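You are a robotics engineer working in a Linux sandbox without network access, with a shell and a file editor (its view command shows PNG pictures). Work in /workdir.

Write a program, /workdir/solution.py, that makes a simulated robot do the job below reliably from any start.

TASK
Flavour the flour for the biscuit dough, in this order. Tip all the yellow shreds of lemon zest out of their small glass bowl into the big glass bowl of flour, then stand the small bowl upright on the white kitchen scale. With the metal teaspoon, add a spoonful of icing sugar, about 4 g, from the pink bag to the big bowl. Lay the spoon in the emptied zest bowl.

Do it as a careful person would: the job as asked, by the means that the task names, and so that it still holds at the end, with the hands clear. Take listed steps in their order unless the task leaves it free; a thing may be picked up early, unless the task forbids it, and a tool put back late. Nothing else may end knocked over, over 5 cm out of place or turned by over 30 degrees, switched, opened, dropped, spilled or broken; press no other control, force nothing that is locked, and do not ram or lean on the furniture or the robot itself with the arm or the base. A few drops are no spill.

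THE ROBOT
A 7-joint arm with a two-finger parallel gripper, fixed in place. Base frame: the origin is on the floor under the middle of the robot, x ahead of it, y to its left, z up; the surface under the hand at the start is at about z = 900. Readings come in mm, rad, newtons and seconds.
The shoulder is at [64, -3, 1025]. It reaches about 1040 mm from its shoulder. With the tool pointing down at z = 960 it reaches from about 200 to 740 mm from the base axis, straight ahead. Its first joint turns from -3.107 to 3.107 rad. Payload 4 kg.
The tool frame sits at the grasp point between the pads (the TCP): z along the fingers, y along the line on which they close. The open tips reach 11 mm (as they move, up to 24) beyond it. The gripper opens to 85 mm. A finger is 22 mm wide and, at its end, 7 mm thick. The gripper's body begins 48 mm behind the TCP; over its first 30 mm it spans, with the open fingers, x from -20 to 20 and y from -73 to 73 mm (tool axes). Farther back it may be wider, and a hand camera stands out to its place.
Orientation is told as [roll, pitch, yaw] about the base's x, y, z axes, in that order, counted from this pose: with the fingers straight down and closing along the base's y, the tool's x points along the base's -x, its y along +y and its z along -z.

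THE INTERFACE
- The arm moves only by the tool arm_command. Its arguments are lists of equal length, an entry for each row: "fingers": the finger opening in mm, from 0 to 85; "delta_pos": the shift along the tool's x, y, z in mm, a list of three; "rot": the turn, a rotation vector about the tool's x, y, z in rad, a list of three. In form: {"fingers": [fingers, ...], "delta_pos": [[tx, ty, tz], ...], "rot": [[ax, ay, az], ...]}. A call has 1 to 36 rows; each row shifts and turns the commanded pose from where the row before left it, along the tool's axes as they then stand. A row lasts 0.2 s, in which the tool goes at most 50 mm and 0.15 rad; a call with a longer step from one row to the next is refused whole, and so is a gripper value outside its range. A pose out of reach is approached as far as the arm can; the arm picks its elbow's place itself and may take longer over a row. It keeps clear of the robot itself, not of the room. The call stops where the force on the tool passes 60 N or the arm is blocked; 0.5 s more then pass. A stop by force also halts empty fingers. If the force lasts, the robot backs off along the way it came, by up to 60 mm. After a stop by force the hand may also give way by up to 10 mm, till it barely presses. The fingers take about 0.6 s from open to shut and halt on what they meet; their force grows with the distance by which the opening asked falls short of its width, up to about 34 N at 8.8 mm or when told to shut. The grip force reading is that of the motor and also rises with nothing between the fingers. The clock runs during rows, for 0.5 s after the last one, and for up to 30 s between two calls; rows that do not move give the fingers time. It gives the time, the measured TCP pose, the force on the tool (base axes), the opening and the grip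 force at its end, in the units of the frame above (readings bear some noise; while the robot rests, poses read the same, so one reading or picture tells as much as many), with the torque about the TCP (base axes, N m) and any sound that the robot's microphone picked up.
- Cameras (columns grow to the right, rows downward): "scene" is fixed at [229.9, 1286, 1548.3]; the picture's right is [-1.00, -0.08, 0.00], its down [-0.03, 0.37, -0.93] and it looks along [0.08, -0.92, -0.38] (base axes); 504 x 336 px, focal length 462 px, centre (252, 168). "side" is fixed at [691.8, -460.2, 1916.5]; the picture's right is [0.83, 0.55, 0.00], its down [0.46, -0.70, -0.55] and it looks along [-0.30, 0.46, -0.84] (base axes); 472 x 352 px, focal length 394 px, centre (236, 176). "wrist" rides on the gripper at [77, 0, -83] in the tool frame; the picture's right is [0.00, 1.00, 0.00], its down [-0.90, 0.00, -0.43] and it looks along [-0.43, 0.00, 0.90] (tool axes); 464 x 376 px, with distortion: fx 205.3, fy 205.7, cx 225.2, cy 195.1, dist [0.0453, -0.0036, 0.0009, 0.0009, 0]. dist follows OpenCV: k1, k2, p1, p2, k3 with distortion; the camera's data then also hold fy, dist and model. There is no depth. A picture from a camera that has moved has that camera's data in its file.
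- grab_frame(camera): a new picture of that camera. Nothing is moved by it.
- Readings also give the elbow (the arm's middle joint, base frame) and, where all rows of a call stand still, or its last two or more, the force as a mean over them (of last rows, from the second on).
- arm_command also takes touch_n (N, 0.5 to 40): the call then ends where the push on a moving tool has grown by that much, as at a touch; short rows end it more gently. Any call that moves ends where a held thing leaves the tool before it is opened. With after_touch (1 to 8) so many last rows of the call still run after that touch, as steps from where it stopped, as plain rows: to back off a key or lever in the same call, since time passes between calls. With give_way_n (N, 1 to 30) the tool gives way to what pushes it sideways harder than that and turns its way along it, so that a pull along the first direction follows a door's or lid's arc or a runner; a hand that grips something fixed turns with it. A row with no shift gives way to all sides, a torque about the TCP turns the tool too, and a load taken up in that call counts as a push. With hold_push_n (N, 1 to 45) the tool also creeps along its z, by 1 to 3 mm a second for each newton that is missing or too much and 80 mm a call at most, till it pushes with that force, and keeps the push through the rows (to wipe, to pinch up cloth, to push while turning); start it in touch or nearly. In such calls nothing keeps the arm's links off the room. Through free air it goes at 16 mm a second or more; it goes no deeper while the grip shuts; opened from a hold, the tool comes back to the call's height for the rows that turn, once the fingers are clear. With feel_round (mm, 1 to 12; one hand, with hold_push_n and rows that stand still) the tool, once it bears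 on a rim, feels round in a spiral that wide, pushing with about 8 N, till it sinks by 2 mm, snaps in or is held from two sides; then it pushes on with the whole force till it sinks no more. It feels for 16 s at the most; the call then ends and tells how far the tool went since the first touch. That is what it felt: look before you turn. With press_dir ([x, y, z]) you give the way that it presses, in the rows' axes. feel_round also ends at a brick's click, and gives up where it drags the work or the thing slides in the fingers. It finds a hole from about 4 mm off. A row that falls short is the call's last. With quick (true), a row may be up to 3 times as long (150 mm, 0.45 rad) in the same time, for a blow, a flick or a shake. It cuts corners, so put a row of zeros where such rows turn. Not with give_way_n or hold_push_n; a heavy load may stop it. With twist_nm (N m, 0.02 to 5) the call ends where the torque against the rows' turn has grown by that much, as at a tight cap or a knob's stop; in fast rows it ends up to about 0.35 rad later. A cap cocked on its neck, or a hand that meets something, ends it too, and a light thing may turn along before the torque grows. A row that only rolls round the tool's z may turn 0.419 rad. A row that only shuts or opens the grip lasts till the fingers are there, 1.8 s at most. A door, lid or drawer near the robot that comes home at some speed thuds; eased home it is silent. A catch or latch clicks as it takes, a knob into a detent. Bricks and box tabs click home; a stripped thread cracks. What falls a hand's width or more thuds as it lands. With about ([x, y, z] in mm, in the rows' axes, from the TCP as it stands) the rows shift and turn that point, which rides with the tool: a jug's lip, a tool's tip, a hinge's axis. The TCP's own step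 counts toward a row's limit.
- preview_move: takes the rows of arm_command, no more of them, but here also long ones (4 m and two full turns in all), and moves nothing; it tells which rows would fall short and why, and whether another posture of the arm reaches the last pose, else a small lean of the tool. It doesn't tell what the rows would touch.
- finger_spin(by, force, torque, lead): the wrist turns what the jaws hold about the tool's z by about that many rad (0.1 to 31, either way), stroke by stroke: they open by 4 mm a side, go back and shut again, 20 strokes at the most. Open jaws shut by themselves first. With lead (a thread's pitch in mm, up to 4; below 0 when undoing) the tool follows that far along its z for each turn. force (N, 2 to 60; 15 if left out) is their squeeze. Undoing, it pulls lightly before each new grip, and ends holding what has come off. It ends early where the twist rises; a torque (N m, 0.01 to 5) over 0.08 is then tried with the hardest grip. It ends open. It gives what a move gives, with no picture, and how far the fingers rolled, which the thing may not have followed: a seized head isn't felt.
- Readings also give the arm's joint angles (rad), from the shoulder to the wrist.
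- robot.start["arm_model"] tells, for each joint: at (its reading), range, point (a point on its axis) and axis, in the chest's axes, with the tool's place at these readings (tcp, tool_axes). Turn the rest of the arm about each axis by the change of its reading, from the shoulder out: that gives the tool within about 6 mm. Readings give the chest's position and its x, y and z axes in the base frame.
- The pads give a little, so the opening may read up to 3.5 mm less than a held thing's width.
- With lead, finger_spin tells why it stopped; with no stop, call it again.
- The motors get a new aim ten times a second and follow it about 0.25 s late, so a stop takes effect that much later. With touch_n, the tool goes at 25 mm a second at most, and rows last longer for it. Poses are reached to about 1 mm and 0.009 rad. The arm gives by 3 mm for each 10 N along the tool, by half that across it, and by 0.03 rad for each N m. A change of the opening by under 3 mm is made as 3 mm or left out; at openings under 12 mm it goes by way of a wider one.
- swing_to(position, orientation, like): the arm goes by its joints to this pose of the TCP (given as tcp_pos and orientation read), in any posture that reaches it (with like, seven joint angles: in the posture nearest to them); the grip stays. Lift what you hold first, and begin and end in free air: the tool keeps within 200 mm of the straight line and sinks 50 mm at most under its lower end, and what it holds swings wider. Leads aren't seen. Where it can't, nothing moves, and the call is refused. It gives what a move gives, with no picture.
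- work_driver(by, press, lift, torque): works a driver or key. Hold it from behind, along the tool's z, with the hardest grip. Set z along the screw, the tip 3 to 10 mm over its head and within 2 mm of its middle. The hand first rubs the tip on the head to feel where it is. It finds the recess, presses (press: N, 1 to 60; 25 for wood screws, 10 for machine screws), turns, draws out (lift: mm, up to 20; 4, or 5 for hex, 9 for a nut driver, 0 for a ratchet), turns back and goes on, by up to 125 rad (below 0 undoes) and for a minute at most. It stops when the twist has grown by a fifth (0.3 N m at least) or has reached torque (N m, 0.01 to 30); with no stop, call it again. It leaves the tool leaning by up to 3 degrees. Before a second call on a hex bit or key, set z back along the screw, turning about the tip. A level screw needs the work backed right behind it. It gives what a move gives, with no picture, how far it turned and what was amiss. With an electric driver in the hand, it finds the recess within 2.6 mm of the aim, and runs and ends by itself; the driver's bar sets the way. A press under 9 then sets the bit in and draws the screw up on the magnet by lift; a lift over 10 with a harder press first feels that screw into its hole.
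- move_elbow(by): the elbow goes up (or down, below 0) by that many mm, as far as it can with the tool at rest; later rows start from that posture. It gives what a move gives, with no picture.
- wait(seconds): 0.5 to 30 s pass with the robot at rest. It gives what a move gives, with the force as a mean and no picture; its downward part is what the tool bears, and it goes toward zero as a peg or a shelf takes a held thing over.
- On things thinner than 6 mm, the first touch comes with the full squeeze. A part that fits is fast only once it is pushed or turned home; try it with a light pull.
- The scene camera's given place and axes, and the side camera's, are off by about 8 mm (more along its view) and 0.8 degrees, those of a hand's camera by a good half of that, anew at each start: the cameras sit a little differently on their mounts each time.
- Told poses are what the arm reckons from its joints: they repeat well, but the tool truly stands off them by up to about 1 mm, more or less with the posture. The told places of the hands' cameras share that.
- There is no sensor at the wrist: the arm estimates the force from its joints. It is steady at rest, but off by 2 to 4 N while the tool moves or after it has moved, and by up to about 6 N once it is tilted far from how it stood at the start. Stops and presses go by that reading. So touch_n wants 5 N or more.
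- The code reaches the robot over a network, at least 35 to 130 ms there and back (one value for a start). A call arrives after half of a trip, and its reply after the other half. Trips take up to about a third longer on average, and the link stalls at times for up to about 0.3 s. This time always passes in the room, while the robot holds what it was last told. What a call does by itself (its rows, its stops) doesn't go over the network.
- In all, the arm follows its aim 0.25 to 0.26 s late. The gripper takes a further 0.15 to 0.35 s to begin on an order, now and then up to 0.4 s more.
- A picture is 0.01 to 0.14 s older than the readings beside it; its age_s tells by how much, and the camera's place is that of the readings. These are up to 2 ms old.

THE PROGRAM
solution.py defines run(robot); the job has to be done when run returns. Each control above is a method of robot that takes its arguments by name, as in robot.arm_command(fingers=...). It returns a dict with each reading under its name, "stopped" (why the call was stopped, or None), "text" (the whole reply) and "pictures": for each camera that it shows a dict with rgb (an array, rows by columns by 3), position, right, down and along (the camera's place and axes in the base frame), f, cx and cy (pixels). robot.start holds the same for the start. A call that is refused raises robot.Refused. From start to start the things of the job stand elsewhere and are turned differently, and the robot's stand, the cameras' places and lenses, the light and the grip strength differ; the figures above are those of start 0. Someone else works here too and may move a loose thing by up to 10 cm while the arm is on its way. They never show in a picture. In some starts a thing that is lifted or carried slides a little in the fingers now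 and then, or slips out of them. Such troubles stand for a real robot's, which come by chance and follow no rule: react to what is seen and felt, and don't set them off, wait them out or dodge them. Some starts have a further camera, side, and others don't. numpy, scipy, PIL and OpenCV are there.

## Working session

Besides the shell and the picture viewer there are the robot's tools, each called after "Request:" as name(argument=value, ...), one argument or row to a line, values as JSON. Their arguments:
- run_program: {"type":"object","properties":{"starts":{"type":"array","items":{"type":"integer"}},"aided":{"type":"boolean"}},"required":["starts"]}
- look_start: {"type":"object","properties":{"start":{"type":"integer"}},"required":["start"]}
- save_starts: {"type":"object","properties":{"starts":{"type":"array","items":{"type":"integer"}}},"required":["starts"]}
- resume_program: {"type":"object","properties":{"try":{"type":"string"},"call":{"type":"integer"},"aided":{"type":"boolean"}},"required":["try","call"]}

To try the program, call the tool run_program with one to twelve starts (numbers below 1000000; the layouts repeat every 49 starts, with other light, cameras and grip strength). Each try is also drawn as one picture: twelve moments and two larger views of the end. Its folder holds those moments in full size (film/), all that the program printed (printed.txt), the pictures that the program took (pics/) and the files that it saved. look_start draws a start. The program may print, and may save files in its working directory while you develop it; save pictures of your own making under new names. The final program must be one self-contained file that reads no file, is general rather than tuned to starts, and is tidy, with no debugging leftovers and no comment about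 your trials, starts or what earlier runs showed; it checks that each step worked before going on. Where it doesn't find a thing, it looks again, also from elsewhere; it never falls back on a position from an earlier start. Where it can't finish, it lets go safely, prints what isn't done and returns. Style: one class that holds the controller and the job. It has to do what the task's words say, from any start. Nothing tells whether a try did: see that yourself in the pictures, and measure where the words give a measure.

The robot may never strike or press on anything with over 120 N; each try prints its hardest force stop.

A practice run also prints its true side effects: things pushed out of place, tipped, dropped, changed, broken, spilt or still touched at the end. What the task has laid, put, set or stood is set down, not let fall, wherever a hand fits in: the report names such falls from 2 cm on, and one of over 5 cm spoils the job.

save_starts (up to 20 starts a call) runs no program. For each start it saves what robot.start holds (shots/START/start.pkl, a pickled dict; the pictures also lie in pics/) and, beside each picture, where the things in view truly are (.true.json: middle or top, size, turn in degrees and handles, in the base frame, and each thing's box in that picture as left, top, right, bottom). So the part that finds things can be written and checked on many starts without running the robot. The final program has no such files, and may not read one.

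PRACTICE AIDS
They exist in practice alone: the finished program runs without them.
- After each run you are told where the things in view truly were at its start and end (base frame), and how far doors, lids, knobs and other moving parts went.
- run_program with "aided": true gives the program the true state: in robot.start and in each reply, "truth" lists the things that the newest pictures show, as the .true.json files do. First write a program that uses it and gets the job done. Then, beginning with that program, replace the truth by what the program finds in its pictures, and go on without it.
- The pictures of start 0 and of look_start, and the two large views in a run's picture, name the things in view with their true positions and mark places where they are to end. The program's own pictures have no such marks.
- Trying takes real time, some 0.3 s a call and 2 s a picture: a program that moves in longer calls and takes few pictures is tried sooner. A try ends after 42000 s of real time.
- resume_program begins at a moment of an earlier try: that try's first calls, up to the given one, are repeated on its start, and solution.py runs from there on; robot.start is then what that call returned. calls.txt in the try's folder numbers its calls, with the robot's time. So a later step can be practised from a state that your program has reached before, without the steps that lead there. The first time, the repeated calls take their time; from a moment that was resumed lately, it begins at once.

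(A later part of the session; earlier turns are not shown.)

```bash
cd /workdir && ls && wc -l src/* && cat src/head.py && cat mk.py && cat t/si.py && cat t/sv.py
```

```text
cal.py
chk.py
dev.py
e1.py
fake.py
fix0_4.npy
fix10_3.npy
fix10_6.npy
geo.py
kin.py
lcd.py
lg.sh
lib.py
mk.py
mkexp.py
mkres.py
mont.py
off.py
p1.py
p2.py
p3.py
p4.py
p5.py
p6.py
p7.py
p8.py
p9.py
pics
runs
shots
show.py
show2.py
sm.sh
solution.py
src
src_v1
src_v2
src_v3
src_v4
src_v5
start0
sug.py
sugdata.py
t
tab.py
v
var.py
xs.sh
z.py
   68 src/aided.py
  194 src/arm.py
  117 src/camera.py
   10 src/exp_base.py
  116 src/finders.py
  115 src/head.py
  397 src/job.py
   77 src/shapes.py
   38 src/weigh_dev.py
   15 src/x_cam.py
   30 src/x_flip.py
    5 src/x_job.py
   10 src/x_look.py
   24 src/x_shake.py
   44 src/x_weigh.py
 1260 total
"""Tips the lemon zest into the flour, stands its bowl on the scale, adds a spoonful of icing
sugar and lays the spoon in the emptied bowl.

Lengths are in mm, angles in degrees (joints in rad), poses are 4 x 4 matrices in the base frame.
"""
from itertools import product
from types import SimpleNamespace

import cv2
import numpy as np
from scipy.spatial.transform import Rotation


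def shift(x=0.0, y=0.0, z=0.0):
    pose = np.eye(4)
    pose[:3, 3] = x, y, z
    return pose


def turn(axis, degrees):
    pose = np.eye(4)
    pose[:3, :3] = Rotation.from_euler(axis, degrees, degrees=True).as_matrix()
    return pose


def stands(rows):
    """A pose for each row of x, y, z, heading, pitch and roll."""
    poses = np.tile(np.eye(4), (len(rows), 1, 1))
    poses[:, :3, 3] = rows[:, :3]
    poses[:, :3, :3] = Rotation.from_euler("ZYX", rows[:, 3:], degrees=True).as_matrix()
    return poses


def stand(x, y, z, heading=0.0, pitch=0.0, roll=0.0):
    return stands(np.array([[x, y, z, heading, pitch, roll]], float))[0]


def heading_of(pose):
    return np.degrees(np.arctan2(pose[1, 0], pose[0, 0]))


def apart(one, other):
    """The distance and the angle between two poses."""
    twist = Rotation.from_matrix(one[:3, :3].T @ other[:3, :3])
    return np.linalg.norm(one[:3, 3] - other[:3, 3]), np.degrees(twist.magnitude())


def between(starts, goals, step, angle):
    """Evenly spaced poses from each start to its goal, no more than step and angle apart."""
    offset = goals[:, :3, 3] - starts[:, :3, 3]
    twist = Rotation.from_matrix(starts[:, :3, :3].transpose(0, 2, 1) @ goals[:, :3, :3]).as_rotvec()
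    count = int(np.ceil(max(1, np.linalg.norm(offset, axis=1).max() / step,
                            np.degrees(np.linalg.norm(twist, axis=1).max()) / angle)))
    for part in np.arange(1, count + 1) / count:
        poses = starts.copy()
        poses[:, :3, 3] += part * offset
        poses[:, :3, :3] = starts[:, :3, :3] @ Rotation.from_rotvec(part * twist).as_matrix()
        yield poses


# The hand.
READ_ZERO = np.diag([-1.0, 1.0, -1.0])      # the tool's axes where the orientation reads zero
DOWN = np.diag([1.0, -1.0, -1.0, 1.0])      # fingers down, camera towards +x
CAMERA = shift(77, 0, -83) @ turn("y", -25.5)
FINGER_HEEL = shift(-11, 0, 24)             # the fingertips' corner away from the camera
HAND_BALLS = np.array([[0, 35, -58, 22], [0, -35, -58, 22], [0, 0, -80, 38], [0, 0, -122, 42],
                       [80, 13, -99, 21], [80, -13, -99, 21], [56, 25, -152, 28], [56, -25, -152, 28],
                       [0, 0, -190, 48], [0, 0, -250, 52], [0, 0, -310, 65]], float)
MAST = (-60.0, 172.0, 0.0, 45.0, 3000.0)    # x, y, inner and outer radius, top

# The things.
TITLES = {"big": "big bowl", "bowl": "zest bowl", "scale": "scale", "bag": "sugar bag", "spoon": "spoon"}
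COUNTER = 900.0
AREA = (150.0, 900.0), (-600.0, 750.0)      # the stretch of counter that the arm can reach, in x and y
BIG_RADIUS, BIG_HEIGHT = 130.5, 118.0
BOWL_RADIUS, BOWL_HEIGHT = 75.0, 65.0
SCALE_HEIGHT = 18.0
BAG_RADIUS, BAG_HEIGHT = 56.0, 145.0
STATIONS = (430, 400, 60), (470, 140, 20), (470, -90, -20), (430, -320, -60)    # x, y and yaw of the survey
CARRY = COUNTER + BIG_HEIGHT + 40           # the height of the zest bowl's foot on its way

# The zest bowl's frame sits in the middle of its rim, with the pouring lip towards +x.
BOWL_GRIP = shift(0, 70, -8) @ turn("x", -13) @ turn("y", -30) @ turn("z", 180) @ DOWN
# The spoon's frame sits in the middle of its hollow, level with its edge, with the tip towards +x.
SPOON_EDGE = 10.5                           # the height of that frame when the spoon lies face up
FACE_DOWN = stand(-47, 0, -2.5, 0, 4, 180) @ shift(47, 0, 3.5)
SPOON_LEAN = 15.0                           # how far the fingers lean towards the tip when they hold it
SPOON_REST = (23.0, 24.0, 33.0)             # in the zest bowl: ahead of its middle, over its foot, pitch
SUGAR_WANTED = (3.4, 4.8)                   # grams


#SHAPES


class Baker:
    """The arm's controller, the hand camera's finders and the job."""

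    def __init__(self, robot):
        self.robot = robot
        self.reading = robot.start
        self.pose = self.measured()
        self.opening = 85.0
        self.read_model(robot.start["arm_model"], np.array(robot.start["chest position"]))
        self.surveys = self.setbacks = self.pours = 0
        self.mounting = np.eye(4)
        self.white = np.full(3, 170.0)
        self.random = np.random.default_rng(0)
        self.big = self.bowl = self.scale = self.spoon = self.bag = None
        self.spare_place = None
        self.held = None
        self.spoon_grip = self.first_grip = self.spoon_hold(SPOON_LEAN)
        self.spoon_stirred = False
        self.dip = 77.0
        self.done, self.shortfalls = set(), set()

import sys,os
def source(*extra):
    r=lambda p: open(f'/workdir/src/{p}.py').read() if os.path.exists(f'/workdir/src/{p}.py') else ''
    return r('head').replace('#SHAPES\n',r('shapes'))+''.join(r(p) for p in ('arm','camera','finders','job')+extra)
if __name__=='__main__': open('/workdir/solution.py','w').write(source(*sys.argv[1:]))
import sys; sys.path.insert(0,'/workdir/t')
from sd import *
from sugdata import pairs
D=load('t/sd.pkl'); g=np.array([o['g'] for o in D],float); e=[]
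def bk(run):
    b=S.Baker(Fake(load('shots/0/start.pkl'))); b.mounting,b.white=load(f"runs/{run}/cal.pkl"); return b
for o in D:
    b=bk(o['run']); b.spoon_grip=o['grip']; e.append(b.weigh(*(view_of(b,f) for f in o['files'])))
e=np.array(e); c=np.polyfit(e,g,1); print('fit',c.round(3),'res',(np.polyval(c,e)-g).std().round(2),'bias',(e-g).mean().round(2))
k=(e>=3.3)&(e<=4.7); print('accepted',k.sum(),np.unique(g[k],return_counts=True),g[k].mean().round(2))
print('first',[(round(x,1),int(y)) for x,y,o in zip(e,g,D) if o['i']==0])
R=[]
for r,fe,fl,gg in pairs():
    b=baker(r); ve,vl=view_of(b,fe),view_of(b,fl)
    try: b.gauge_spoon(ve)
    except RuntimeError: continue
    if abs(ve.width-vl.width)<0.25: R.append((gg,round(b.weigh(ve,vl),1)))
R=np.array(sorted(R)); print('older set',R.tolist(),(R[:,1]-R[:,0]).mean().round(2),(R[:,1]-R[:,0]).std().round(2))
for run in RUNS:
    if run[:3] not in ('024','028','031','032','037','038','041') or not os.path.exists(f'runs/{run}/cal.pkl'): continue
    b=bk(run); fs=sorted(glob.glob(f'runs/{run}/[0-9]*.pkl')); out=[]
    for gf in sorted(glob.glob(f'runs/{run}/*.grip')):
        n=os.path.basename(gf)[:3]; i=[j for j,f in enumerate(fs) if os.path.basename(f)[:3]==n][0]; b.spoon_grip=load(gf)
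        v,w=view_of(b,fs[i-1]),view_of(b,fs[i])
        out.append('%s:%.1f'%(n,b.weigh(v,w)) if 'scoop' in fs[i] else '[tipped %.1f]'%b.weigh(w,v))
    if out: print(run,*out[-10:])
from sf import *
def sheet(masks,est,top=32):
    ims=[]
    for k in np.argsort(-np.abs(est-g))[:top]:
        o=D[k]; im=cv2.resize(np.uint8((o['L']/o['white']*170).clip(0,255)),None,fx=2,fy=2,interpolation=cv2.INTER_CUBIC)
        cs,_=cv2.findContours(cv2.resize(np.uint8(masks[k]),None,fx=2,fy=2,interpolation=cv2.INTER_NEAREST),cv2.RETR_LIST,cv2.CHAIN_APPROX_NONE); cv2.drawContours(im,cs,-1,(255,0,0),1)
        cv2.putText(im,f"{o['run'][-2:]}.{o['i']} {o['g']} {est[k]:.1f}",(1,258),0,0.55,(255,255,0),2); ims.append(im)
    cv2.imwrite('v/m.png',np.vstack([np.hstack(ims[k:k+8]) for k in range(0,len(ims),8)])[...,::-1])
if __name__=='__main__':
    M=[seg(o,frac=0.66,pct=70,dif=0.06,op=5,wide=4) for o in D]; a=np.array([m.sum()/4 for m in M]); s,c=score(a); sheet(M,c[0]+c[1]*a,24)
```

```bash
cd /workdir && cat src/job.py
```

```text
    # ---- Holding ----

    def check_grip(self):
        if self.reading["width"] < 1.2:
            raise RuntimeError(f"the {TITLES[self.held]} left the fingers")

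    def withdraw(self, height):
        self.move(shift(z=height) @ self.pose, step=12)

    def let_go(self, opening):
        self.fingers(opening)
        self.held = None

    # ---- The zest ----

    @staticmethod
    def bowl_pose(x, y, foot, heading):
        return stand(x, y, foot + BOWL_HEIGHT, heading) @ BOWL_GRIP

    def held_bowl(self):
        """The place and the heading of the bowl in the hand."""
        rim = self.pose @ np.linalg.inv(BOWL_GRIP)
        return *rim[:2, 3], (heading_of(rim @ turn("z", 90)) - 120) % 360 + 30

    def pour_pose(self, heading, tilt, ahead=0.0, rise=0.0):
        """The lip stays over the middle of the big bowl, higher while the small bowl hangs below it."""
        lip = COUNTER + BIG_HEIGHT + 57 + 0.8 * max(0, 60 - tilt) + rise
        return stand(*self.big[:2, 3], lip, heading) @ stand(ahead, 0, 0, 0, tilt) @ shift(-BOWL_RADIUS) @ BOWL_GRIP

    def pour_way(self, x, y, heading, pouring):
        """Up, over the big bowl and ever steeper; the last four poses are the ends of two slanting shakes."""
        over = self.pour_pose(pouring, 0) @ np.linalg.inv(BOWL_GRIP)
        halfway = self.bowl_pose(*(over[:2, 3] + (x, y)) / 2, CARRY, (heading + pouring) / 2)
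        return [self.bowl_pose(x, y, CARRY, heading), halfway,
                *(self.pour_pose(pouring, tilt) for tilt in (0, 20, 40, 60, 80, 100, 120, 136)),
                *(self.pour_pose(pouring, 136, *end) for end in ((35, 35), (-35, -5), (-20, 55), (15, -10)))]

    def take_bowl(self):
        """Takes the zest bowl by its rim, from a side that lets the arm pour."""
        self.seek("bowl")
        if self.bowl[2, 3] == COUNTER:
            self.locate("scale")
        self.locate("bowl")
        x, y, foot = self.bowl[:3, 3]
        if foot == COUNTER:
            self.spare_place = x, y
        ways = []
        for heading, pouring in product(range(45, 346, 15), range(45, 136, 15)):
            grasp = self.bowl_pose(x, y, foot, heading)
            poses = [shift(z=60) @ grasp, grasp, *self.pour_way(x, y, heading, pouring)]
            ways.append((abs(heading - 100) / 300, poses, heading))
        self.fingers(42)
        heading = self.begin(ways, but="bowl")
        self.confirm("bowl", self.snap(), 15)
        grasp = self.bowl_pose(*self.bowl[:3, 3], heading)
        self.move(shift(z=35) @ grasp)
        if self.move(grasp, step=5, touch_n=8):
            raise RuntimeError("a finger met the zest bowl")
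        if not 3 < self.fingers(0) < 12:
            self.fingers(42)
            raise RuntimeError("the fingers missed the zest bowl's rim")
        self.held = "bowl"
        self.move(shift(z=15) @ grasp, step=5)
        self.move(self.bowl_pose(*self.bowl[:2, 3], CARRY, heading), step=20)
        self.check_grip()

    def tip_zest(self):
        self.seek(*SHAPES)
        self.locate("big")
        self.take_bowl()
        for _ in range(3):
            ways = [(0, self.pour_way(*self.held_bowl(), pouring), None) for pouring in range(45, 136, 15)]
            poses = self.plan(ways, swing=False)[0]
            self.move(*poses[:3], step=25, angle=5)
            self.check_grip()
            if self.recheck("big", self.snap()) < 20:
                break
        else:
            raise RuntimeError("the big bowl does not stay in one place")
        self.move(*poses[3:-4], angle=4)
        shakes = (poses[-4:-2] * 3 + poses[-2:]) * 2
        self.move(*np.repeat(shakes, 2, axis=0), poses[-5], step=150, quick=True)
        self.pours += 1
        self.move(*poses[-6:1:-1])
        self.check_grip()

    def bowl_way(self, x, y, foot):
        """From the hand's place to a stop short of the goal, with a view of it, then over and onto it."""
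        *here, start = self.held_bowl()
        ways = []
        for change in range(-150, 151, 15):
            heading = start + change
            short = (stand(x, y, 0, heading) @ shift(-60))[:2, 3]
            ways.append((abs(change) / 200, [self.bowl_pose(*(short + here) / 2, CARRY, start + change / 2),
                                             self.bowl_pose(*short, CARRY, heading),
                                             self.bowl_pose(x, y, CARRY, heading),
                                             self.bowl_pose(x, y, foot, heading)], None))
        return self.plan(ways, swing=False)[0]

    def set_bowl_down(self, over, rest):
        self.move(over, shift(z=32) @ rest, step=20)
        if not self.move(shift(z=-25) @ rest, step=2, touch_n=5):
            raise RuntimeError("the zest bowl met nothing to stand on")
        self.let_go(34)
        self.bowl = shift(*(rest @ np.linalg.inv(BOWL_GRIP) @ shift(z=-BOWL_HEIGHT))[:3, 3].round())
        self.withdraw(60)

    def stand_bowl(self):
        if not self.held:
            self.take_bowl()
        for _ in range(3):
            poses = self.bowl_way(*self.scale[:3, 3])
            self.move(*poses[:2], step=25)
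            self.check_grip()
            if self.recheck("scale", self.snap()) < 12:
                break
        else:
            raise RuntimeError("the scale does not stay in one place")
        self.set_bowl_down(*poses[2:])
        if self.zest_left(self.locate("bowl")):
            if self.pours < 4:
                self.done.clear()
                raise RuntimeError("some zest is still in its bowl")
            self.shortfalls.add("tip out the last of the zest")
        if apart(self.bowl, self.scale)[0] > 25:
            raise RuntimeError("the zest bowl stands off the middle of the scale")

    # ---- The spoon ----

    @staticmethod
    def spoon_hold(lean):
        """The tool in the frame of the lying spoon, with the fingertips just on the counter."""
        heel = shift(-84, 0, max(0, -22 * np.sin(np.radians(lean))) - SPOON_EDGE)
        return heel @ turn("y", -lean) @ DOWN @ np.linalg.inv(FINGER_HEEL)

    def turn_spoon_over(self):
        """Pinched aslant, the flat handle snaps on edge; rolled on from there, the spoon comes to lie face up."""
        ways = []
        for side, yaw, lean, nearer in product((-1, 1), (0, 180), (0, -20, 20), (0, 0.12, 0.25)):
            pinch, drop = (self.spoon @ stand(-95, 0, -SPOON_EDGE, 0, 0, side * roll) @ turn("y", lean)
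                           @ turn("z", yaw) @ DOWN @ shift(z=-21) for roll in (32, -40))
            drop[:2, 3] *= 1 - nearer
            ways.append((abs(lean) / 30 + 5 * nearer,
                         [shift(z=60) @ pinch, shift(z=30) @ pinch, shift(z=35) @ drop], (pinch, drop)))
        self.fingers(20)
        pinch, drop = self.begin(ways)
        self.move(shift(z=25) @ pinch)
        self.move(shift(z=9) @ pinch, step=2, touch_n=5)
        self.fingers(0)
        self.move(shift(z=25) @ pinch, shift(z=25) @ drop, step=10, angle=5)
        self.move(shift(z=10) @ drop, step=2, touch_n=5)
        self.fingers(24)
        self.withdraw(40)

    def level_spoon(self):
        """A light press on its handle's end rights a spoon that lies rolled."""
        ways = []
        for yaw, lean in product((0, 90, -90, 180), (0, -20, 20, 35)):
            press = (self.spoon @ stand(-102, 0, 11 * abs(np.sin(np.radians(lean))) - SPOON_EDGE, 0, lean - 8)
                     @ turn("z", yaw) @ DOWN @ shift(z=-24))
            ways.append((abs(yaw) / 90 + abs(lean) / 8, [shift(z=50) @ press, shift(z=16) @ press], press))
        self.fingers(0)
        press = self.begin(ways)
        self.move(shift(z=16) @ press, step=15)
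        self.move(shift(z=-3) @ press, step=1.5, touch_n=6)
        self.withdraw(40)
        self.spoon_stirred = False

    def right_spoon(self, view):
        if self.rate(view, CLUTTER, self.spoon[None], 1)[0] >= CLUTTER.least:
            raise RuntimeError("something lies by the end of the spoon's handle")
        if self.spoon_face_down():
            self.turn_spoon_over()
        else:
            self.level_spoon()

    def take_spoon(self):
        """A spoon that has been shoved or dropped is first laid face up and level, if need be at a better place."""
        for _ in range(6):
            last = self.spoon
            view = self.locate("spoon")
            self.spoon_stirred = self.spoon_stirred or last is None or apart(last, self.spoon)[0] > 15
            if not self.spoon_stirred:
                self.grasp_spoon()
                return
            try:
                self.right_spoon(view)
            except RuntimeError:
                self.grasp_spoon()
                self.set_spoon_down()
        raise RuntimeError("the spoon does not come to lie level")

    def grasp_spoon(self):
        """Takes the spoon by its handle, with the tool leaning as the scoop needs it if the arm can."""
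        self.spoon_stirred = True
        ways = []
        for lean in (SPOON_LEAN, -4, -15, -27):
            grasp = self.spoon @ self.spoon_hold(lean)
            ways.append(((SPOON_LEAN - lean) / 4, [shift(z=45) @ grasp, grasp], lean))
        self.fingers(24)
        hold = self.spoon_hold(self.begin(ways))
        self.confirm("spoon", self.snap(), 8)
        grasp = self.spoon @ hold
        self.move(shift(z=14) @ grasp, step=15)
        self.move(shift(z=-5) @ grasp, step=1.5, touch_n=5)
        if abs(self.pose[2, 3] - grasp[2, 3]) > 3.5:
            raise RuntimeError("the fingers did not get down beside the spoon")
        self.move(shift(z=0.5) @ self.pose)
        self.confirm("spoon", self.snap(), 6)
        if self.fingers(0) < 5:
            self.fingers(24)
            raise RuntimeError("the fingers missed the spoon's handle")
        self.held = "spoon"
        self.spoon_grip = self.first_grip = hold
        self.move(shift(z=35) @ self.pose, step=8)
        self.check_grip()
        self.gauge_spoon(self.snap())

    def holds_for_scooping(self):
        distance, angle = apart(self.spoon_grip, self.spoon_hold(SPOON_LEAN))
        return self.held == "spoon" and distance < 18 and angle < 14

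    def set_spoon_down(self):
        """Lays the spoon where the zest bowl stood or back where it lay, turned so that it is easy to take again."""
        places = [stand(*self.spare_place, COUNTER + SPOON_EDGE, heading) @ shift(47) for heading in range(0, 360, 15)]
        ways = []
        for spoon in (*places, self.spoon):
            rest, cost = spoon @ self.spoon_grip, 10 * (spoon is self.spoon)
            ways += [(cost, [shift(z=45) @ rest, rest, spoon @ self.spoon_hold(SPOON_LEAN)], spoon),
                     (cost + 5, [shift(z=45) @ rest, rest, rest], spoon)]
        self.spoon = self.begin(ways)
        self.move(shift(z=15) @ self.spoon @ self.spoon_grip, step=15)
        self.move(shift(z=-6) @ self.spoon @ self.spoon_grip, step=1.5, touch_n=5)
        self.let_go(24)
        self.withdraw(40)

    def spoon_pose(self, place, heading, ahead, height, pitch, roll=0.0):
        """The tool's pose that puts the spoon's hollow ahead of place and height over its foot."""
        return stand(*place[:3, 3], heading) @ stand(ahead, 0, height, 0, pitch, roll) @ self.spoon_grip

    # ---- The sugar ----

    def scoop_way(self, heading, level, steep):
        """In steeply, forward through the sugar, then out as flat as the bag's rear edge allows."""
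        ahead = 1.3 * (70 - steep)
        keys = [(ahead, 185, steep - 2), (ahead - 3, 115, steep), (ahead, self.dip + 3, steep)]
        for height in (*np.linspace(self.dip, 155, 9), 195):
            pitch = np.interp(height, (60, 80, 100, 110, 140, 155), (61, 53, 43, 36, 10, 2))
            keys.append((np.interp(height, (80, 155), (22, 10)), height, max(pitch, level)))
        return [self.spoon_pose(self.bag, heading, *key) for key in keys]

    def carry_way(self, place, heading, level, tipping):
        middle = shift(*(place[:3, 3] + self.big[:3, 3]) / 2)
        return [self.spoon_pose(place, heading, 8, 175, level),
                self.spoon_pose(middle, (heading + tipping) / 2, 0, 175, level),
                *(self.spoon_pose(self.big, tipping, 0, height, pitch)
                  for height, pitch in ((165, level), (135, 30), (122, 50), (122, 76)))]

    def empty_spoon(self, *poses):
        """Tips the spoon through the poses and jogs it."""
        self.move(*poses, step=10, angle=4)
        self.move(*[shift(z=20) @ self.pose, self.pose] * 2)

    def begin_scoop(self):
        """Brings the spoon over the bag; gives its heading and its pitches for bearing and for dipping."""
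        ways = []
        for side, skew, level, steep in product((0, 180), (0, -10, 10, -20, 20), (5, 15, 25), (70, 63)):
            heading = heading_of(self.bag) + side + skew
            poses = self.scoop_way(heading, level, steep)
            cost = abs(skew) / 15 + level / 30 + (70 - steep) / 7
            ways += [(cost + abs(change) / 200,
                      [poses[-1], *poses, *self.carry_way(self.bag, heading, level, heading + change)],
                      (heading, level, steep)) for change in (-60, 0, 60)]
        return self.begin(ways, but="bag")

    def scoop(self):
        """Scoops deeper or shallower till the spoon bears the amount wanted; gives its heading and pitch."""
        angles = self.begin_scoop()
        for _ in range(12):
            hover, empty = self.pose, self.snap()
            self.confirm("bag", empty, 20)
            self.gauge_spoon(empty)
            if not self.holds_for_scooping():
                raise RuntimeError("the spoon has slid too far in the fingers")
            poses = self.scoop_way(*angles)
            try:
                self.plan([(0, poses, None)], swing=False, but="bag")
            except RuntimeError:
                angles = self.begin_scoop()
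                continue
            self.move(poses[0], step=20)
            self.move(poses[1], step=15, angle=4)
            self.move(*poses[2:-1], hover, step=5, angle=2.5)
            self.check_grip()
            loaded = self.snap()
            if abs(loaded.width - empty.width) < 0.25:
                grams = self.weigh(empty, loaded)
                if SUGAR_WANTED[0] <= grams <= SUGAR_WANTED[1]:
                    return angles[:2]
                self.dip = np.clip(self.dip + np.clip(2 * (grams - np.mean(SUGAR_WANTED)), -7, 7), 58, 105)
            self.empty_spoon(*poses[-2:-7:-1], poses[1])
            self.move(poses[0], poses[-1], step=20)
        raise RuntimeError("no fitting spoonful came out of the bag")

    def add_sugar(self):
        self.locate("big")
        self.locate("bag")
        self.take_spoon()
        if not self.holds_for_scooping():
            self.set_spoon_down()
            self.take_spoon()
        heading, level = self.scoop()
        place = self.bag
        for _ in range(3):
            ways = [(abs(change) / 200, self.carry_way(place, heading, level, heading + change), heading + change)
                    for change in range(-105, 106, 15)]
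            poses, heading, _ = self.plan(ways, swing=False, but="bag")
            self.move(*poses[:3], step=14, angle=3)
            self.check_grip()
            place = self.big
            loaded = self.snap()
            if (self.find("big", loaded, ease=0.8) or 0) < 25:
                break
        for _ in range(3):
            self.empty_spoon(*poses[3:])
            self.done.add("add the sugar")
            self.move(*poses[-2:1:-1])
            if self.weigh(self.snap(), loaded) > SUGAR_WANTED[0] / 2:
                return
        self.shortfalls.add("get all the sugar off the spoon")

    def lay_spoon(self):
        if not self.held:
            if self.spoon_in_bowl(self.locate("bowl")):
                return
            self.take_spoon()
        ways = []
        for heading, roll in product(range(0, 360, 15), (0, -12, 12, -24, 24)):
            rest = self.spoon_pose(self.bowl, heading, *SPOON_REST, roll)
            ways.append((abs(roll) / 20, [shift(z=85) @ rest, rest], (heading, roll)))
        heading, roll = self.begin(ways, but="bowl")
        view = self.snap()
        self.confirm("bowl", view, 15)
        self.gauge_spoon(view)
        rest = self.spoon_pose(self.bowl, heading, *SPOON_REST, roll)
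        self.move(shift(z=20) @ rest, step=15)
        self.move(rest, step=2, touch_n=5)
        self.let_go(30)
        self.spoon = None
        self.withdraw(65)
        if not self.spoon_in_bowl(self.locate("bowl")):
            raise RuntimeError("the spoon is not to be seen in the zest bowl")

    # ---- The job ----

    def free_hand(self):
        """Sets down whatever is still held, where the zest bowl stood, and draws the hand up."""
        if self.held and self.reading["width"] < 1.2:
            setattr(self, self.held, None)
            self.held = None
        if self.held == "bowl":
            x, y, heading = self.held_bowl()
            self.move(self.bowl_pose(x, y, CARRY, heading), step=20, angle=4)
            poses = self.bowl_way(*self.spare_place, COUNTER)
            self.move(*poses[:2], step=25)
            self.set_bowl_down(*poses[2:])
        elif self.held == "spoon":
            self.set_spoon_down()
        elif self.pose[2, 3] < COUNTER + 120:
            self.fingers(max(self.opening, 24))
            self.withdraw(55)
        self.rise(COUNTER + 220)

    def work(self):
        steps = {"tip the zest into the flour": self.tip_zest, "stand its bowl on the scale": self.stand_bowl,
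                 "add the sugar": self.add_sugar, "lay the spoon in the bowl": self.lay_spoon}
        while self.setbacks < 12:
            try:
                self.free_hand()
                for name, step in steps.items():
                    if name not in self.done:
                        step()
                        self.done.add(name)
                break
            except (RuntimeError, self.robot.Refused) as trouble:
                print("Setback:", trouble)
                self.setbacks += 1
        try:
            self.free_hand()
        except (RuntimeError, self.robot.Refused) as trouble:
            print("The hand could not be freed:", trouble)
        left = [name for name in steps if name not in self.done] + sorted(self.shortfalls)
        print("Not done: " + "; ".join(left) if left else "Done.")


def run(robot):
    Baker(robot).work()
```

```bash
cd /workdir && cat src/finders.py && cat src/camera.py && cat t/sd.py && cat sugdata.py && cat src/x_weigh.py
```

```text
    # ---- Finding things ----

    def survey(self):
        """Looks over the whole counter, from other places each time, for the things whose place is not known."""
        self.fingers(85)
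        dx, dy = self.random.uniform(-60, 60, 2) if self.surveys else (0, 0)
        self.surveys += 1
        views = [self.look_from(x + dx, y + dy, COUNTER + 430, (yaw - 10, yaw + 10)) for x, y, yaw in STATIONS]
        self.calibrate(views)
        for name, thing in SHAPES.items():
            if getattr(self, name) is None:
                signed = shape(*thing.parts, *(() if name == "bowl" and self.pours else thing.sign))
                middle = shift(*np.mean(AREA, axis=1), COUNTER + thing.level)
                spread = *np.ptp(AREA, axis=1) / 2, 0, thing.turns, 0, 0
                pose, mark = max((self.match([view], signed, middle, spread, 20000 + 700 * thing.turns)
                                  for view in views), key=lambda found: found[1])
                setattr(self, name, pose if mark >= thing.least else None)

    def seek(self, *names):
        for _ in range(3):
            if any(getattr(self, name) is None for name in names):
                self.survey()
        for name in names:
            if getattr(self, name) is None:
                raise RuntimeError(f"the {TITLES[name]} is nowhere to be seen")

    def find(self, name, view, ease=1.0):
        """Finds a thing anew round its last place; gives how far it has moved, or None if it is not seen."""
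        thing, last = SHAPES[name], getattr(self, name)
        pose, mark = self.match([view], thing, last, (10, 10, 0, min(thing.turns, 10), 0, 0), 300)
        other, rival = self.match([view], thing, shift(*last[:3, 3]), (150, 150, 0, thing.turns, 0, 0),
                                  5000 + 200 * thing.turns)
        if rival > mark * (1.0 if apart(pose, other)[0] < 25 else 1.2):
            pose, mark = other, rival
        if mark < ease * thing.least:
            return None
        setattr(self, name, pose)
        return apart(last, pose)[0]

    def locate(self, name):
        """Finds a thing closely, from above; gives that view. One that is not there is sought again."""
        self.fingers(85)
        aside = np.zeros(2)
        for _ in range(5):
            self.seek(name)
            place = getattr(self, name)[:2, 3] + aside
            view = self.look_from(*place * min(1, 680 / np.linalg.norm(place)), COUNTER + SHAPES[name].view)
            moved = self.find(name, view)
            if moved is not None and moved < 50:
                return view
            if moved is None and aside.any():
                setattr(self, name, None)
            aside = self.random.choice((-35, 35), 2) * (moved is None and not aside.any())
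        raise RuntimeError(f"the {TITLES[name]} could not be made out")

    def recheck(self, name, view):
        """How far a thing has moved, from a view in which the hand may hide some of it."""
        moved = self.find(name, view, ease=0.8)
        if moved is None:
            raise RuntimeError(f"the {TITLES[name]} is not where it was")
        return moved

    def confirm(self, name, view, limit):
        if self.recheck(name, view) > limit:
            raise RuntimeError(f"the {TITLES[name]} has moved")

    def spoon_face_down(self):
        """Seen aslant from the side, the handle of a spoon that lies face down slopes the other way."""
        camera = turn("y", 45) @ shift(z=180) @ DOWN @ np.linalg.inv(CAMERA)
        self.begin([(abs(abs(yaw) - 90) / 45, [self.spoon @ stand(-47, 0, 0, yaw) @ camera], None)
                    for yaw in (-135, -90, -45, 45, 90, 135)])
        view = self.snap()
        up, down = (self.match([view], SHAPES["spoon"], self.spoon, (8, 8, 0, 1.5, 0, 0), 1000, lie)[1]
                    for lie in (np.eye(4), FACE_DOWN))
        return down > up

    def gauge_spoon(self, view):
        """Measures how far the spoon has slid and tipped between the pads."""
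        pinch = view.tool @ np.linalg.inv(self.first_grip) @ shift(-73)
        spoon, mark = self.match([view], SPOON_OUTLINE, pinch, (30, 2, 2, 2, 20, 0), 6000, shift(73))
        if mark < SPOON_OUTLINE.least or view.width < 4.5:
            raise RuntimeError("the spoon sits askew in the fingers")
        self.spoon_grip = np.linalg.inv(spoon) @ view.tool

    def weigh(self, empty, loaded):
        """The grams of sugar on the spoon, from the area of the bright heap by which two like views differ."""
        x, y = np.meshgrid(np.arange(-27, 27, 0.5), np.arange(-19, 19, 0.5))
        hollow = np.abs(y) < np.interp(x, *HOLLOW[:9, :2].T, 0, 0) - 0.5
        u, v = self.pixels(loaded, np.c_[x.ravel(), y.ravel(), 0 * x.ravel()],
                           loaded.tool @ np.linalg.inv(self.spoon_grip))
        before, after = (cv2.remap((view.rgb / self.white).min(-1), u.reshape(x.shape), v.reshape(x.shape),
                                   cv2.INTER_LINEAR) for view in (empty, loaded))
        bright = after > 0.68 * np.percentile(after[hollow & (x > 0)], 70)
        changed = np.abs(after - before) > 0.06 * before
        speck, overhang = (cv2.getStructuringElement(cv2.MORPH_ELLIPSE, (size, size)) for size in (5, 13))
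        heap = cv2.morphologyEx(cv2.dilate(np.uint8(hollow), overhang) * (bright & changed), cv2.MORPH_OPEN, speck)
        lumps = cv2.findContours(heap, cv2.RETR_EXTERNAL, cv2.CHAIN_APPROX_SIMPLE)[0]
        if not lumps:
            return 0.0
        largest = max(map(cv2.contourArea, lumps))
        outline = cv2.convexHull(np.vstack([lump for lump in lumps if cv2.contourArea(lump) >= largest / 4]))
        return 0.5 + cv2.contourArea(outline) / 700

    def zest_left(self, view):
        """Whether any yellow shows in the small bowl, against the scale's white."""
        inside = (self.cover(view, np.vstack([ring(70, 60), ring(35, 0)]), self.bowl) & self.clear(view)
                  & self.cover(view, SHAPES["scale"].parts[0][2], self.scale))
        _, red, blue = self.colours(view, 0.8)[inside].T
        return inside.any() and (red - blue > np.median(red - blue) + 0.13).sum() > 2

    def spoon_in_bowl(self, view):
        ahead, height, pitch = SPOON_REST
        _, mark = self.match([view], SPOON_OUTLINE, self.bowl, (15, 15, 8, 180, 10, 0), 30000,
                             stand(ahead, 0, height, 0, pitch))
        return mark >= SPOON_OUTLINE.least

    # ---- The hand camera ----

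    def snap(self):
        """A view from the hand camera."""
        picture = self.robot.grab_frame(camera="wrist")["pictures"]["wrist"]
        told = shift(*picture["position"])
        told[:3, :3] = Rotation.from_matrix(np.transpose([picture[k] for k in ("right", "down", "along")])).as_matrix()
        return SimpleNamespace(picture=picture, rgb=picture["rgb"].astype(np.float32), told=told, maps={},
                               tool=self.measured(), width=self.reading["width"])

    def pixels(self, view, points, poses=np.eye(4)):
        """The columns and rows of points, for one pose of their frame or a row of them."""
        local = (np.linalg.inv(view.told @ self.mounting)[:3] @ poses).astype(np.float32)
        x, y, z = np.moveaxis(local[..., :3] @ np.float32(points).T + local[..., 3:], -2, 0)
        x, y = (np.clip(side / np.maximum(z, 1e-3), -2, 2) for side in (x, y))
        k1, k2, p1, p2, k3 = map(float, view.picture["dist"])
        f, fy, cx, cy = (float(view.picture[key]) for key in ("f", "fy", "cx", "cy"))
        square = x * x + y * y
        swell = 1 + square * (k1 + square * (k2 + square * k3)) + 2 * (p1 * y + p2 * x)
        return cx + f * (x * swell + p2 * square), cy + fy * (y * swell + p1 * square)

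    def cover(self, view, corners, pose):
        """The pixels within the hull of the corners."""
        hull = cv2.convexHull(np.dstack(self.pixels(view, corners, pose)))
        return cv2.fillConvexPoly(np.zeros(view.rgb.shape[:2], np.uint8), np.int32(hull.round()), 1) > 0

    def clear(self, view):
        """The pixels that the gripper leaves free."""
        half = view.width / 2
        tip = 26 - 14 * (half / 42.5) ** 2
        hidden = self.cover(view, list(product((-35, 20), (-45, 45), (-48, -60))), view.tool)
        for side in (-1, 1):
            for part in (((half - 1, tip), (half + 14, tip), (half + 14, -40), (half - 1, tip - 45)),
                         ((half, tip - 40), (half + 45, tip - 50), (75, -55), (half / 2, -55))):
                hidden |= self.cover(view, [(x, side * y, z) for x in (-13, 13) for y, z in part], view.tool)
        return ~hidden

    def colours(self, view, blur=1.0):
        light = np.log((cv2.GaussianBlur(view.rgb, (0, 0), blur) + 4) / (self.white + 4)).astype(np.float32)
        return np.dstack([light.mean(-1), light[..., 0] - light[..., 1], light[..., 2] - light[..., 1]])

    def feature(self, view, kind):
        """For each pixel, its edge's strength and doubled direction, or how much it has a tint or a look."""
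        if kind in TINTS:
            mean, spread = TINTS[kind]
            return np.exp(-0.5 * (((self.colours(view) - mean) / spread) ** 2).sum(-1, keepdims=True))
        if kind == "bare":
            edges = np.linalg.norm(self.feature(view, "edge"), axis=-1, keepdims=True)
            return self.feature(view, "counter") * (1 - edges)
        if kind == "foreign":
            return self.feature(view, "counter") < 0.01
        if kind == "open":
            return cv2.erode(self.chart(view, "bare", 0), np.ones((5, 5)))[..., None]
        if kind == "other":
            return 1 - self.feature(view, "metal")
        if kind == "metal":
            return self.feature(view, "grey") * (1 - self.feature(view, "bare"))
        down, right = np.gradient(cv2.GaussianBlur(view.rgb / self.white, (0, 0), 0.7), axis=(0, 1))
        doubled = ((right + 1j * down) ** 2).mean(-1)
        return np.dstack([doubled.real, doubled.imag]) / (np.abs(doubled)[..., None] + EDGE ** 2)

    def chart(self, view, kind, blur):
        """A feature's map, blurred, and blank where the gripper hides the view."""
        if (kind, blur) not in view.maps:
            view.maps[kind, blur] = (
                cv2.GaussianBlur(self.chart(view, kind, 0), (0, 0), blur) if blur else
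                np.float32(self.feature(view, kind) * (kind == "finger" or self.clear(view)[..., None])))
        return view.maps[kind, blur]

    def rate(self, view, thing, poses, blur):
        """For each pose, the geometric mean of how well the thing's parts lie on their edges and tints."""
        total = 0
        for kind, weight, points in thing.parts:
            u, v = self.pixels(view, points, poses)
            if kind in ("edge", "finger"):
                along = np.diff(u + 1j * v) ** 2
                edges = cv2.remap(self.chart(view, kind, blur), (u[:, 1:] + u[:, :-1]) / 2, (v[:, 1:] + v[:, :-1]) / 2,
                                  cv2.INTER_LINEAR)
                marks = -(edges[..., 0] * along.real + edges[..., 1] * along.imag) / (np.abs(along) + 1e-6)
            else:
                marks = cv2.remap(self.chart(view, kind, blur), u, v, cv2.INTER_LINEAR)
            total += weight * np.log(np.maximum(marks.mean(1), 0) + 0.03)
        return np.exp(total / sum(weight for _, weight, _ in thing.parts))

    def match(self, views, thing, base, spread, count, after=np.eye(4)):
        """The pose within spread of base that fits the views best, and its mark.

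        Random poses are rated on blurred maps; the best of them then climb on ever sharper ones.
        """
        def marks(rows, blur):
            poses = base @ stands(rows) @ after
            return np.concatenate([np.mean([self.rate(view, thing, poses[k:k + 5000], blur) for view in views], 0)
                                   for k in range(0, len(poses), 5000)])

        rows = self.random.uniform(-1, 1, (count, 6)) * spread
        rows = rows[np.argsort(-marks(rows, 3))[:40]]
        for size, blur in ((6, 3), (4, 3), (3, 2), (2, 2), (1.5, 1), (1, 1), (0.6, 1), (0.3, 1)):
            steps = self.random.normal(size=(len(rows), 40, 6)) * np.minimum(size, np.multiply(spread, size / 12))
            steps[:, 0] = 0
            tries = np.clip(rows[:, None] + steps, np.negative(spread), spread)
            rated = marks(tries.reshape(-1, 6), blur).reshape(len(rows), -1)
            rows = tries[np.arange(len(rows)), rated.argmax(1)]
        best = rated.max(1).argmax()
        return base @ stand(*rows[best]) @ after, rated.max()

    def calibrate(self, views):
        """Takes the counter's colour, and the camera's true place on its mount from the open fingers' edges."""
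        floor = np.array([(x, y, COUNTER) for x in range(280, 640, 4) for y in range(-400, 560, 4)])
        seen = np.vstack([cv2.remap(view.rgb * self.clear(view)[..., None], *self.pixels(view, floor, np.eye(4)[None]),
                                    cv2.INTER_NEAREST)[0] for view in views])
        self.white = np.median(seen[seen.min(1) > 30], axis=0)
        hand = np.linalg.inv(views[0].told) @ views[0].tool
        alike = [SimpleNamespace(**{**vars(view), "told": np.eye(4), "maps": {}}) for view in views]
        self.mounting = np.eye(4)
        seen, _ = self.match(alike, FINGERS, np.eye(4), (14, 14, 22, 1.2, 0, 0), 20000, hand)
        self.mounting = hand @ np.linalg.inv(seen)

import sys; sys.path.insert(0,'/workdir')
from off import *
import re
CUM={'042_start4900':'5 9 13 17 22 26 29 34 36','042_start4903':'6 9 12 13 17 23 27 31 32','042_start4909':'6 9 12 15 18 22 25 30 35','042_start4912':'3 5 10 13 16 19 22 24 27',
'042_start4913':'4 5 8 11 14 18 21 25','042_start4926':'4 6 10 12 16 18 22 25','042_start4929':'4 6 9 11','042_start4937':'4 7 10 14 17 20 23 26 29','042_start4938':'4 7 12 16 19 22 24 27 31',
'042_start4939':'5 9 12 15 19 23 26 30 33','042_start4940':'3 6','042_start4947':'5 8 11 14 17 22 25 28 31'}
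if os.path.exists('t/cum2.py'): exec(open('t/cum2.py').read())
X,Y=np.meshgrid(np.arange(40,-26,-0.5),np.arange(-22,22.1,0.5),indexing='ij')
def rects(b,run,k):
    fs=sorted(glob.glob(f'runs/{run}/*scoop.pkl')); i=[j for j,f in enumerate(fs) if int(os.path.basename(f)[:3])==k][0]
    ve,vl=view_of(b,fs[i-1]),view_of(b,fs[i]); b.spoon_grip=load(f'runs/{run}/{k:03d}.grip')
    u,w=b.pixels(vl,np.c_[X.ravel(),Y.ravel(),0*X.ravel()],vl.tool@np.linalg.inv(b.spoon_grip))
    E,L=(cv2.remap(v.rgb,u.reshape(X.shape),w.reshape(X.shape),cv2.INTER_LINEAR) for v in (ve,vl))
    return dict(run=run,k=k,E=E,L=L,white=b.white,old=b.weigh(ve,vl),files=(fs[i-1],fs[i]),grip=b.spoon_grip)
if __name__=='__main__':
    out=[]
    for run,c in CUM.items():
        b=S.Baker(Fake(load('shots/0/start.pkl'))); b.mounting,b.white=load(f'runs/{run}/cal.pkl')
        g=np.diff([0]+[int(x) for x in c.split()])
        ms=re.findall(r'SAMPLE (\d+) (\S+) (\d+) (\d+)',open(f'runs/{run}/log.txt').read()); assert len(ms)==len(g),run
        for i,(m,gg) in enumerate(zip(ms,g)): out.append(dict(rects(b,run,int(m[0])),g=gg,i=i,dip=int(m[2]),level=int(m[3])))
    pickle.dump(out,open('t/sd.pkl','wb'))
    g=np.array([o['g'] for o in out]); e=np.array([o['old'] for o in out]); c=np.polyfit(e,g,1)
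    print(len(g),'sd g',g.std().round(2),'fit',c.round(2),'res',(np.polyval(c,e)-g).std().round(2),'raw',(e-g).mean().round(2),(e-g).std().round(2))
    ims=[]
    for o in sorted(out,key=lambda o:(o['g'],o['old'])):
        im=np.ascontiguousarray(np.uint8((o['L']/o['white']*180).clip(0,255))); cv2.putText(im,f"{o['g']} {o['old']:.1f}",(1,128),0,0.45,(255,255,0),1); ims.append(im)
    ims+=[ims[0]*0]*(-len(ims)%16)
    cv2.imwrite('v/m.png',np.vstack([np.hstack(ims[k:k+16]) for k in range(0,len(ims),16)])[...,::-1])
G={'021_start35':{36:5,58:2},'021_start40':{37:3,59:4,81:3},'021_start46':{37:4,59:4,81:3,103:4,125:4},'021_start47':{51:4,75:6,99:3,123:3,145:5},'020_start13':{96:3,116:2,136:0},'020_start25':{114:1.5},'020_start28':{94:1}}
import glob,os
def pairs():
    for r,d in G.items():
        fs=sorted(glob.glob(f'runs/{r}/*scoop.pkl'))
        for n,g in d.items():
            k=[i for i,f in enumerate(fs) if int(os.path.basename(f)[:3])==n][0]
            yield r,fs[k-1],fs[k],g
SUGAR_WANTED = (-1, 99)
class Weigher(Dev):
    def weigh(self, a, b):
        self.g = super().weigh(a, b); return self.g
    def extra(self):
        self.setbacks = 30
        try: heading, level = self.scoop()
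        finally: self.setbacks = 0
        k = self.robot.n
        ways = []
        for change, lv, (p, r) in product(range(-180, 181, 20), (15, 25), ((72, 0), (50, 65), (50, -65), (35, 85), (35, -85))):
            h = heading + change
            mid = shift(*(self.bag[:3, 3] + self.pan[:3, 3]) / 2)
            ways.append((abs(change) / 200 + lv / 30 + abs(r) / 30, [self.spoon_pose(mid, (heading + h) / 2, 0, 185, lv), self.spoon_pose(self.pan, h, 0, 140, lv),
                 self.spoon_pose(self.pan, h, 0, 90, 30), self.spoon_pose(self.pan, h, 0, 70, 35), self.spoon_pose(self.pan, h, 0, 70, p, r)], None))
        try: poses = self.plan(ways, swing=False)[0]
        except RuntimeError:
            p = self.scoop_way(heading, level, 70); self.empty_spoon(*p[-2:-7:-1], p[1]); self.move(p[0], p[-1]); return 0
        self.move(*poses[:2], step=14, angle=3)
        self.empty_spoon(*poses[2:])
        self.move(*poses[-2:0:-1])
        self.say('SAMPLE', k, round(self.g, 1), round(self.dip), level)
        self.dip = np.clip(self.dip + np.clip(2 * (self.g - self.random.uniform(3, 5.5)), -6, 6) - 1.2, 58, 105)
        self.lcd(); return 1
    def lcd(self):
        x, y = self.scale[:2, 3]
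        self.look_from(x - 130, y + 110, 1270, yaws=(-25,), leans=(0,))
    def work(self):
        self.survey(); self.spare_place = (self.spoon @ shift(-47))[:2, 3]; self.pan = shift(*self.scale[:2, 3], 885)
        n = 0
        for _ in range(14):
            try:
                if n == 9: break
                if not self.held:
                    self.locate('bag'); self.take_spoon()
                    if not self.holds_for_scooping(): self.set_spoon_down(); self.take_spoon()
                n += self.extra()
            except RuntimeError as e:
                self.say('SETBACK', e)
                try: self.free_hand()
                except RuntimeError: pass
        print(n, 'samples')
def run(robot):
    Weigher(Spy(robot)).work()
```

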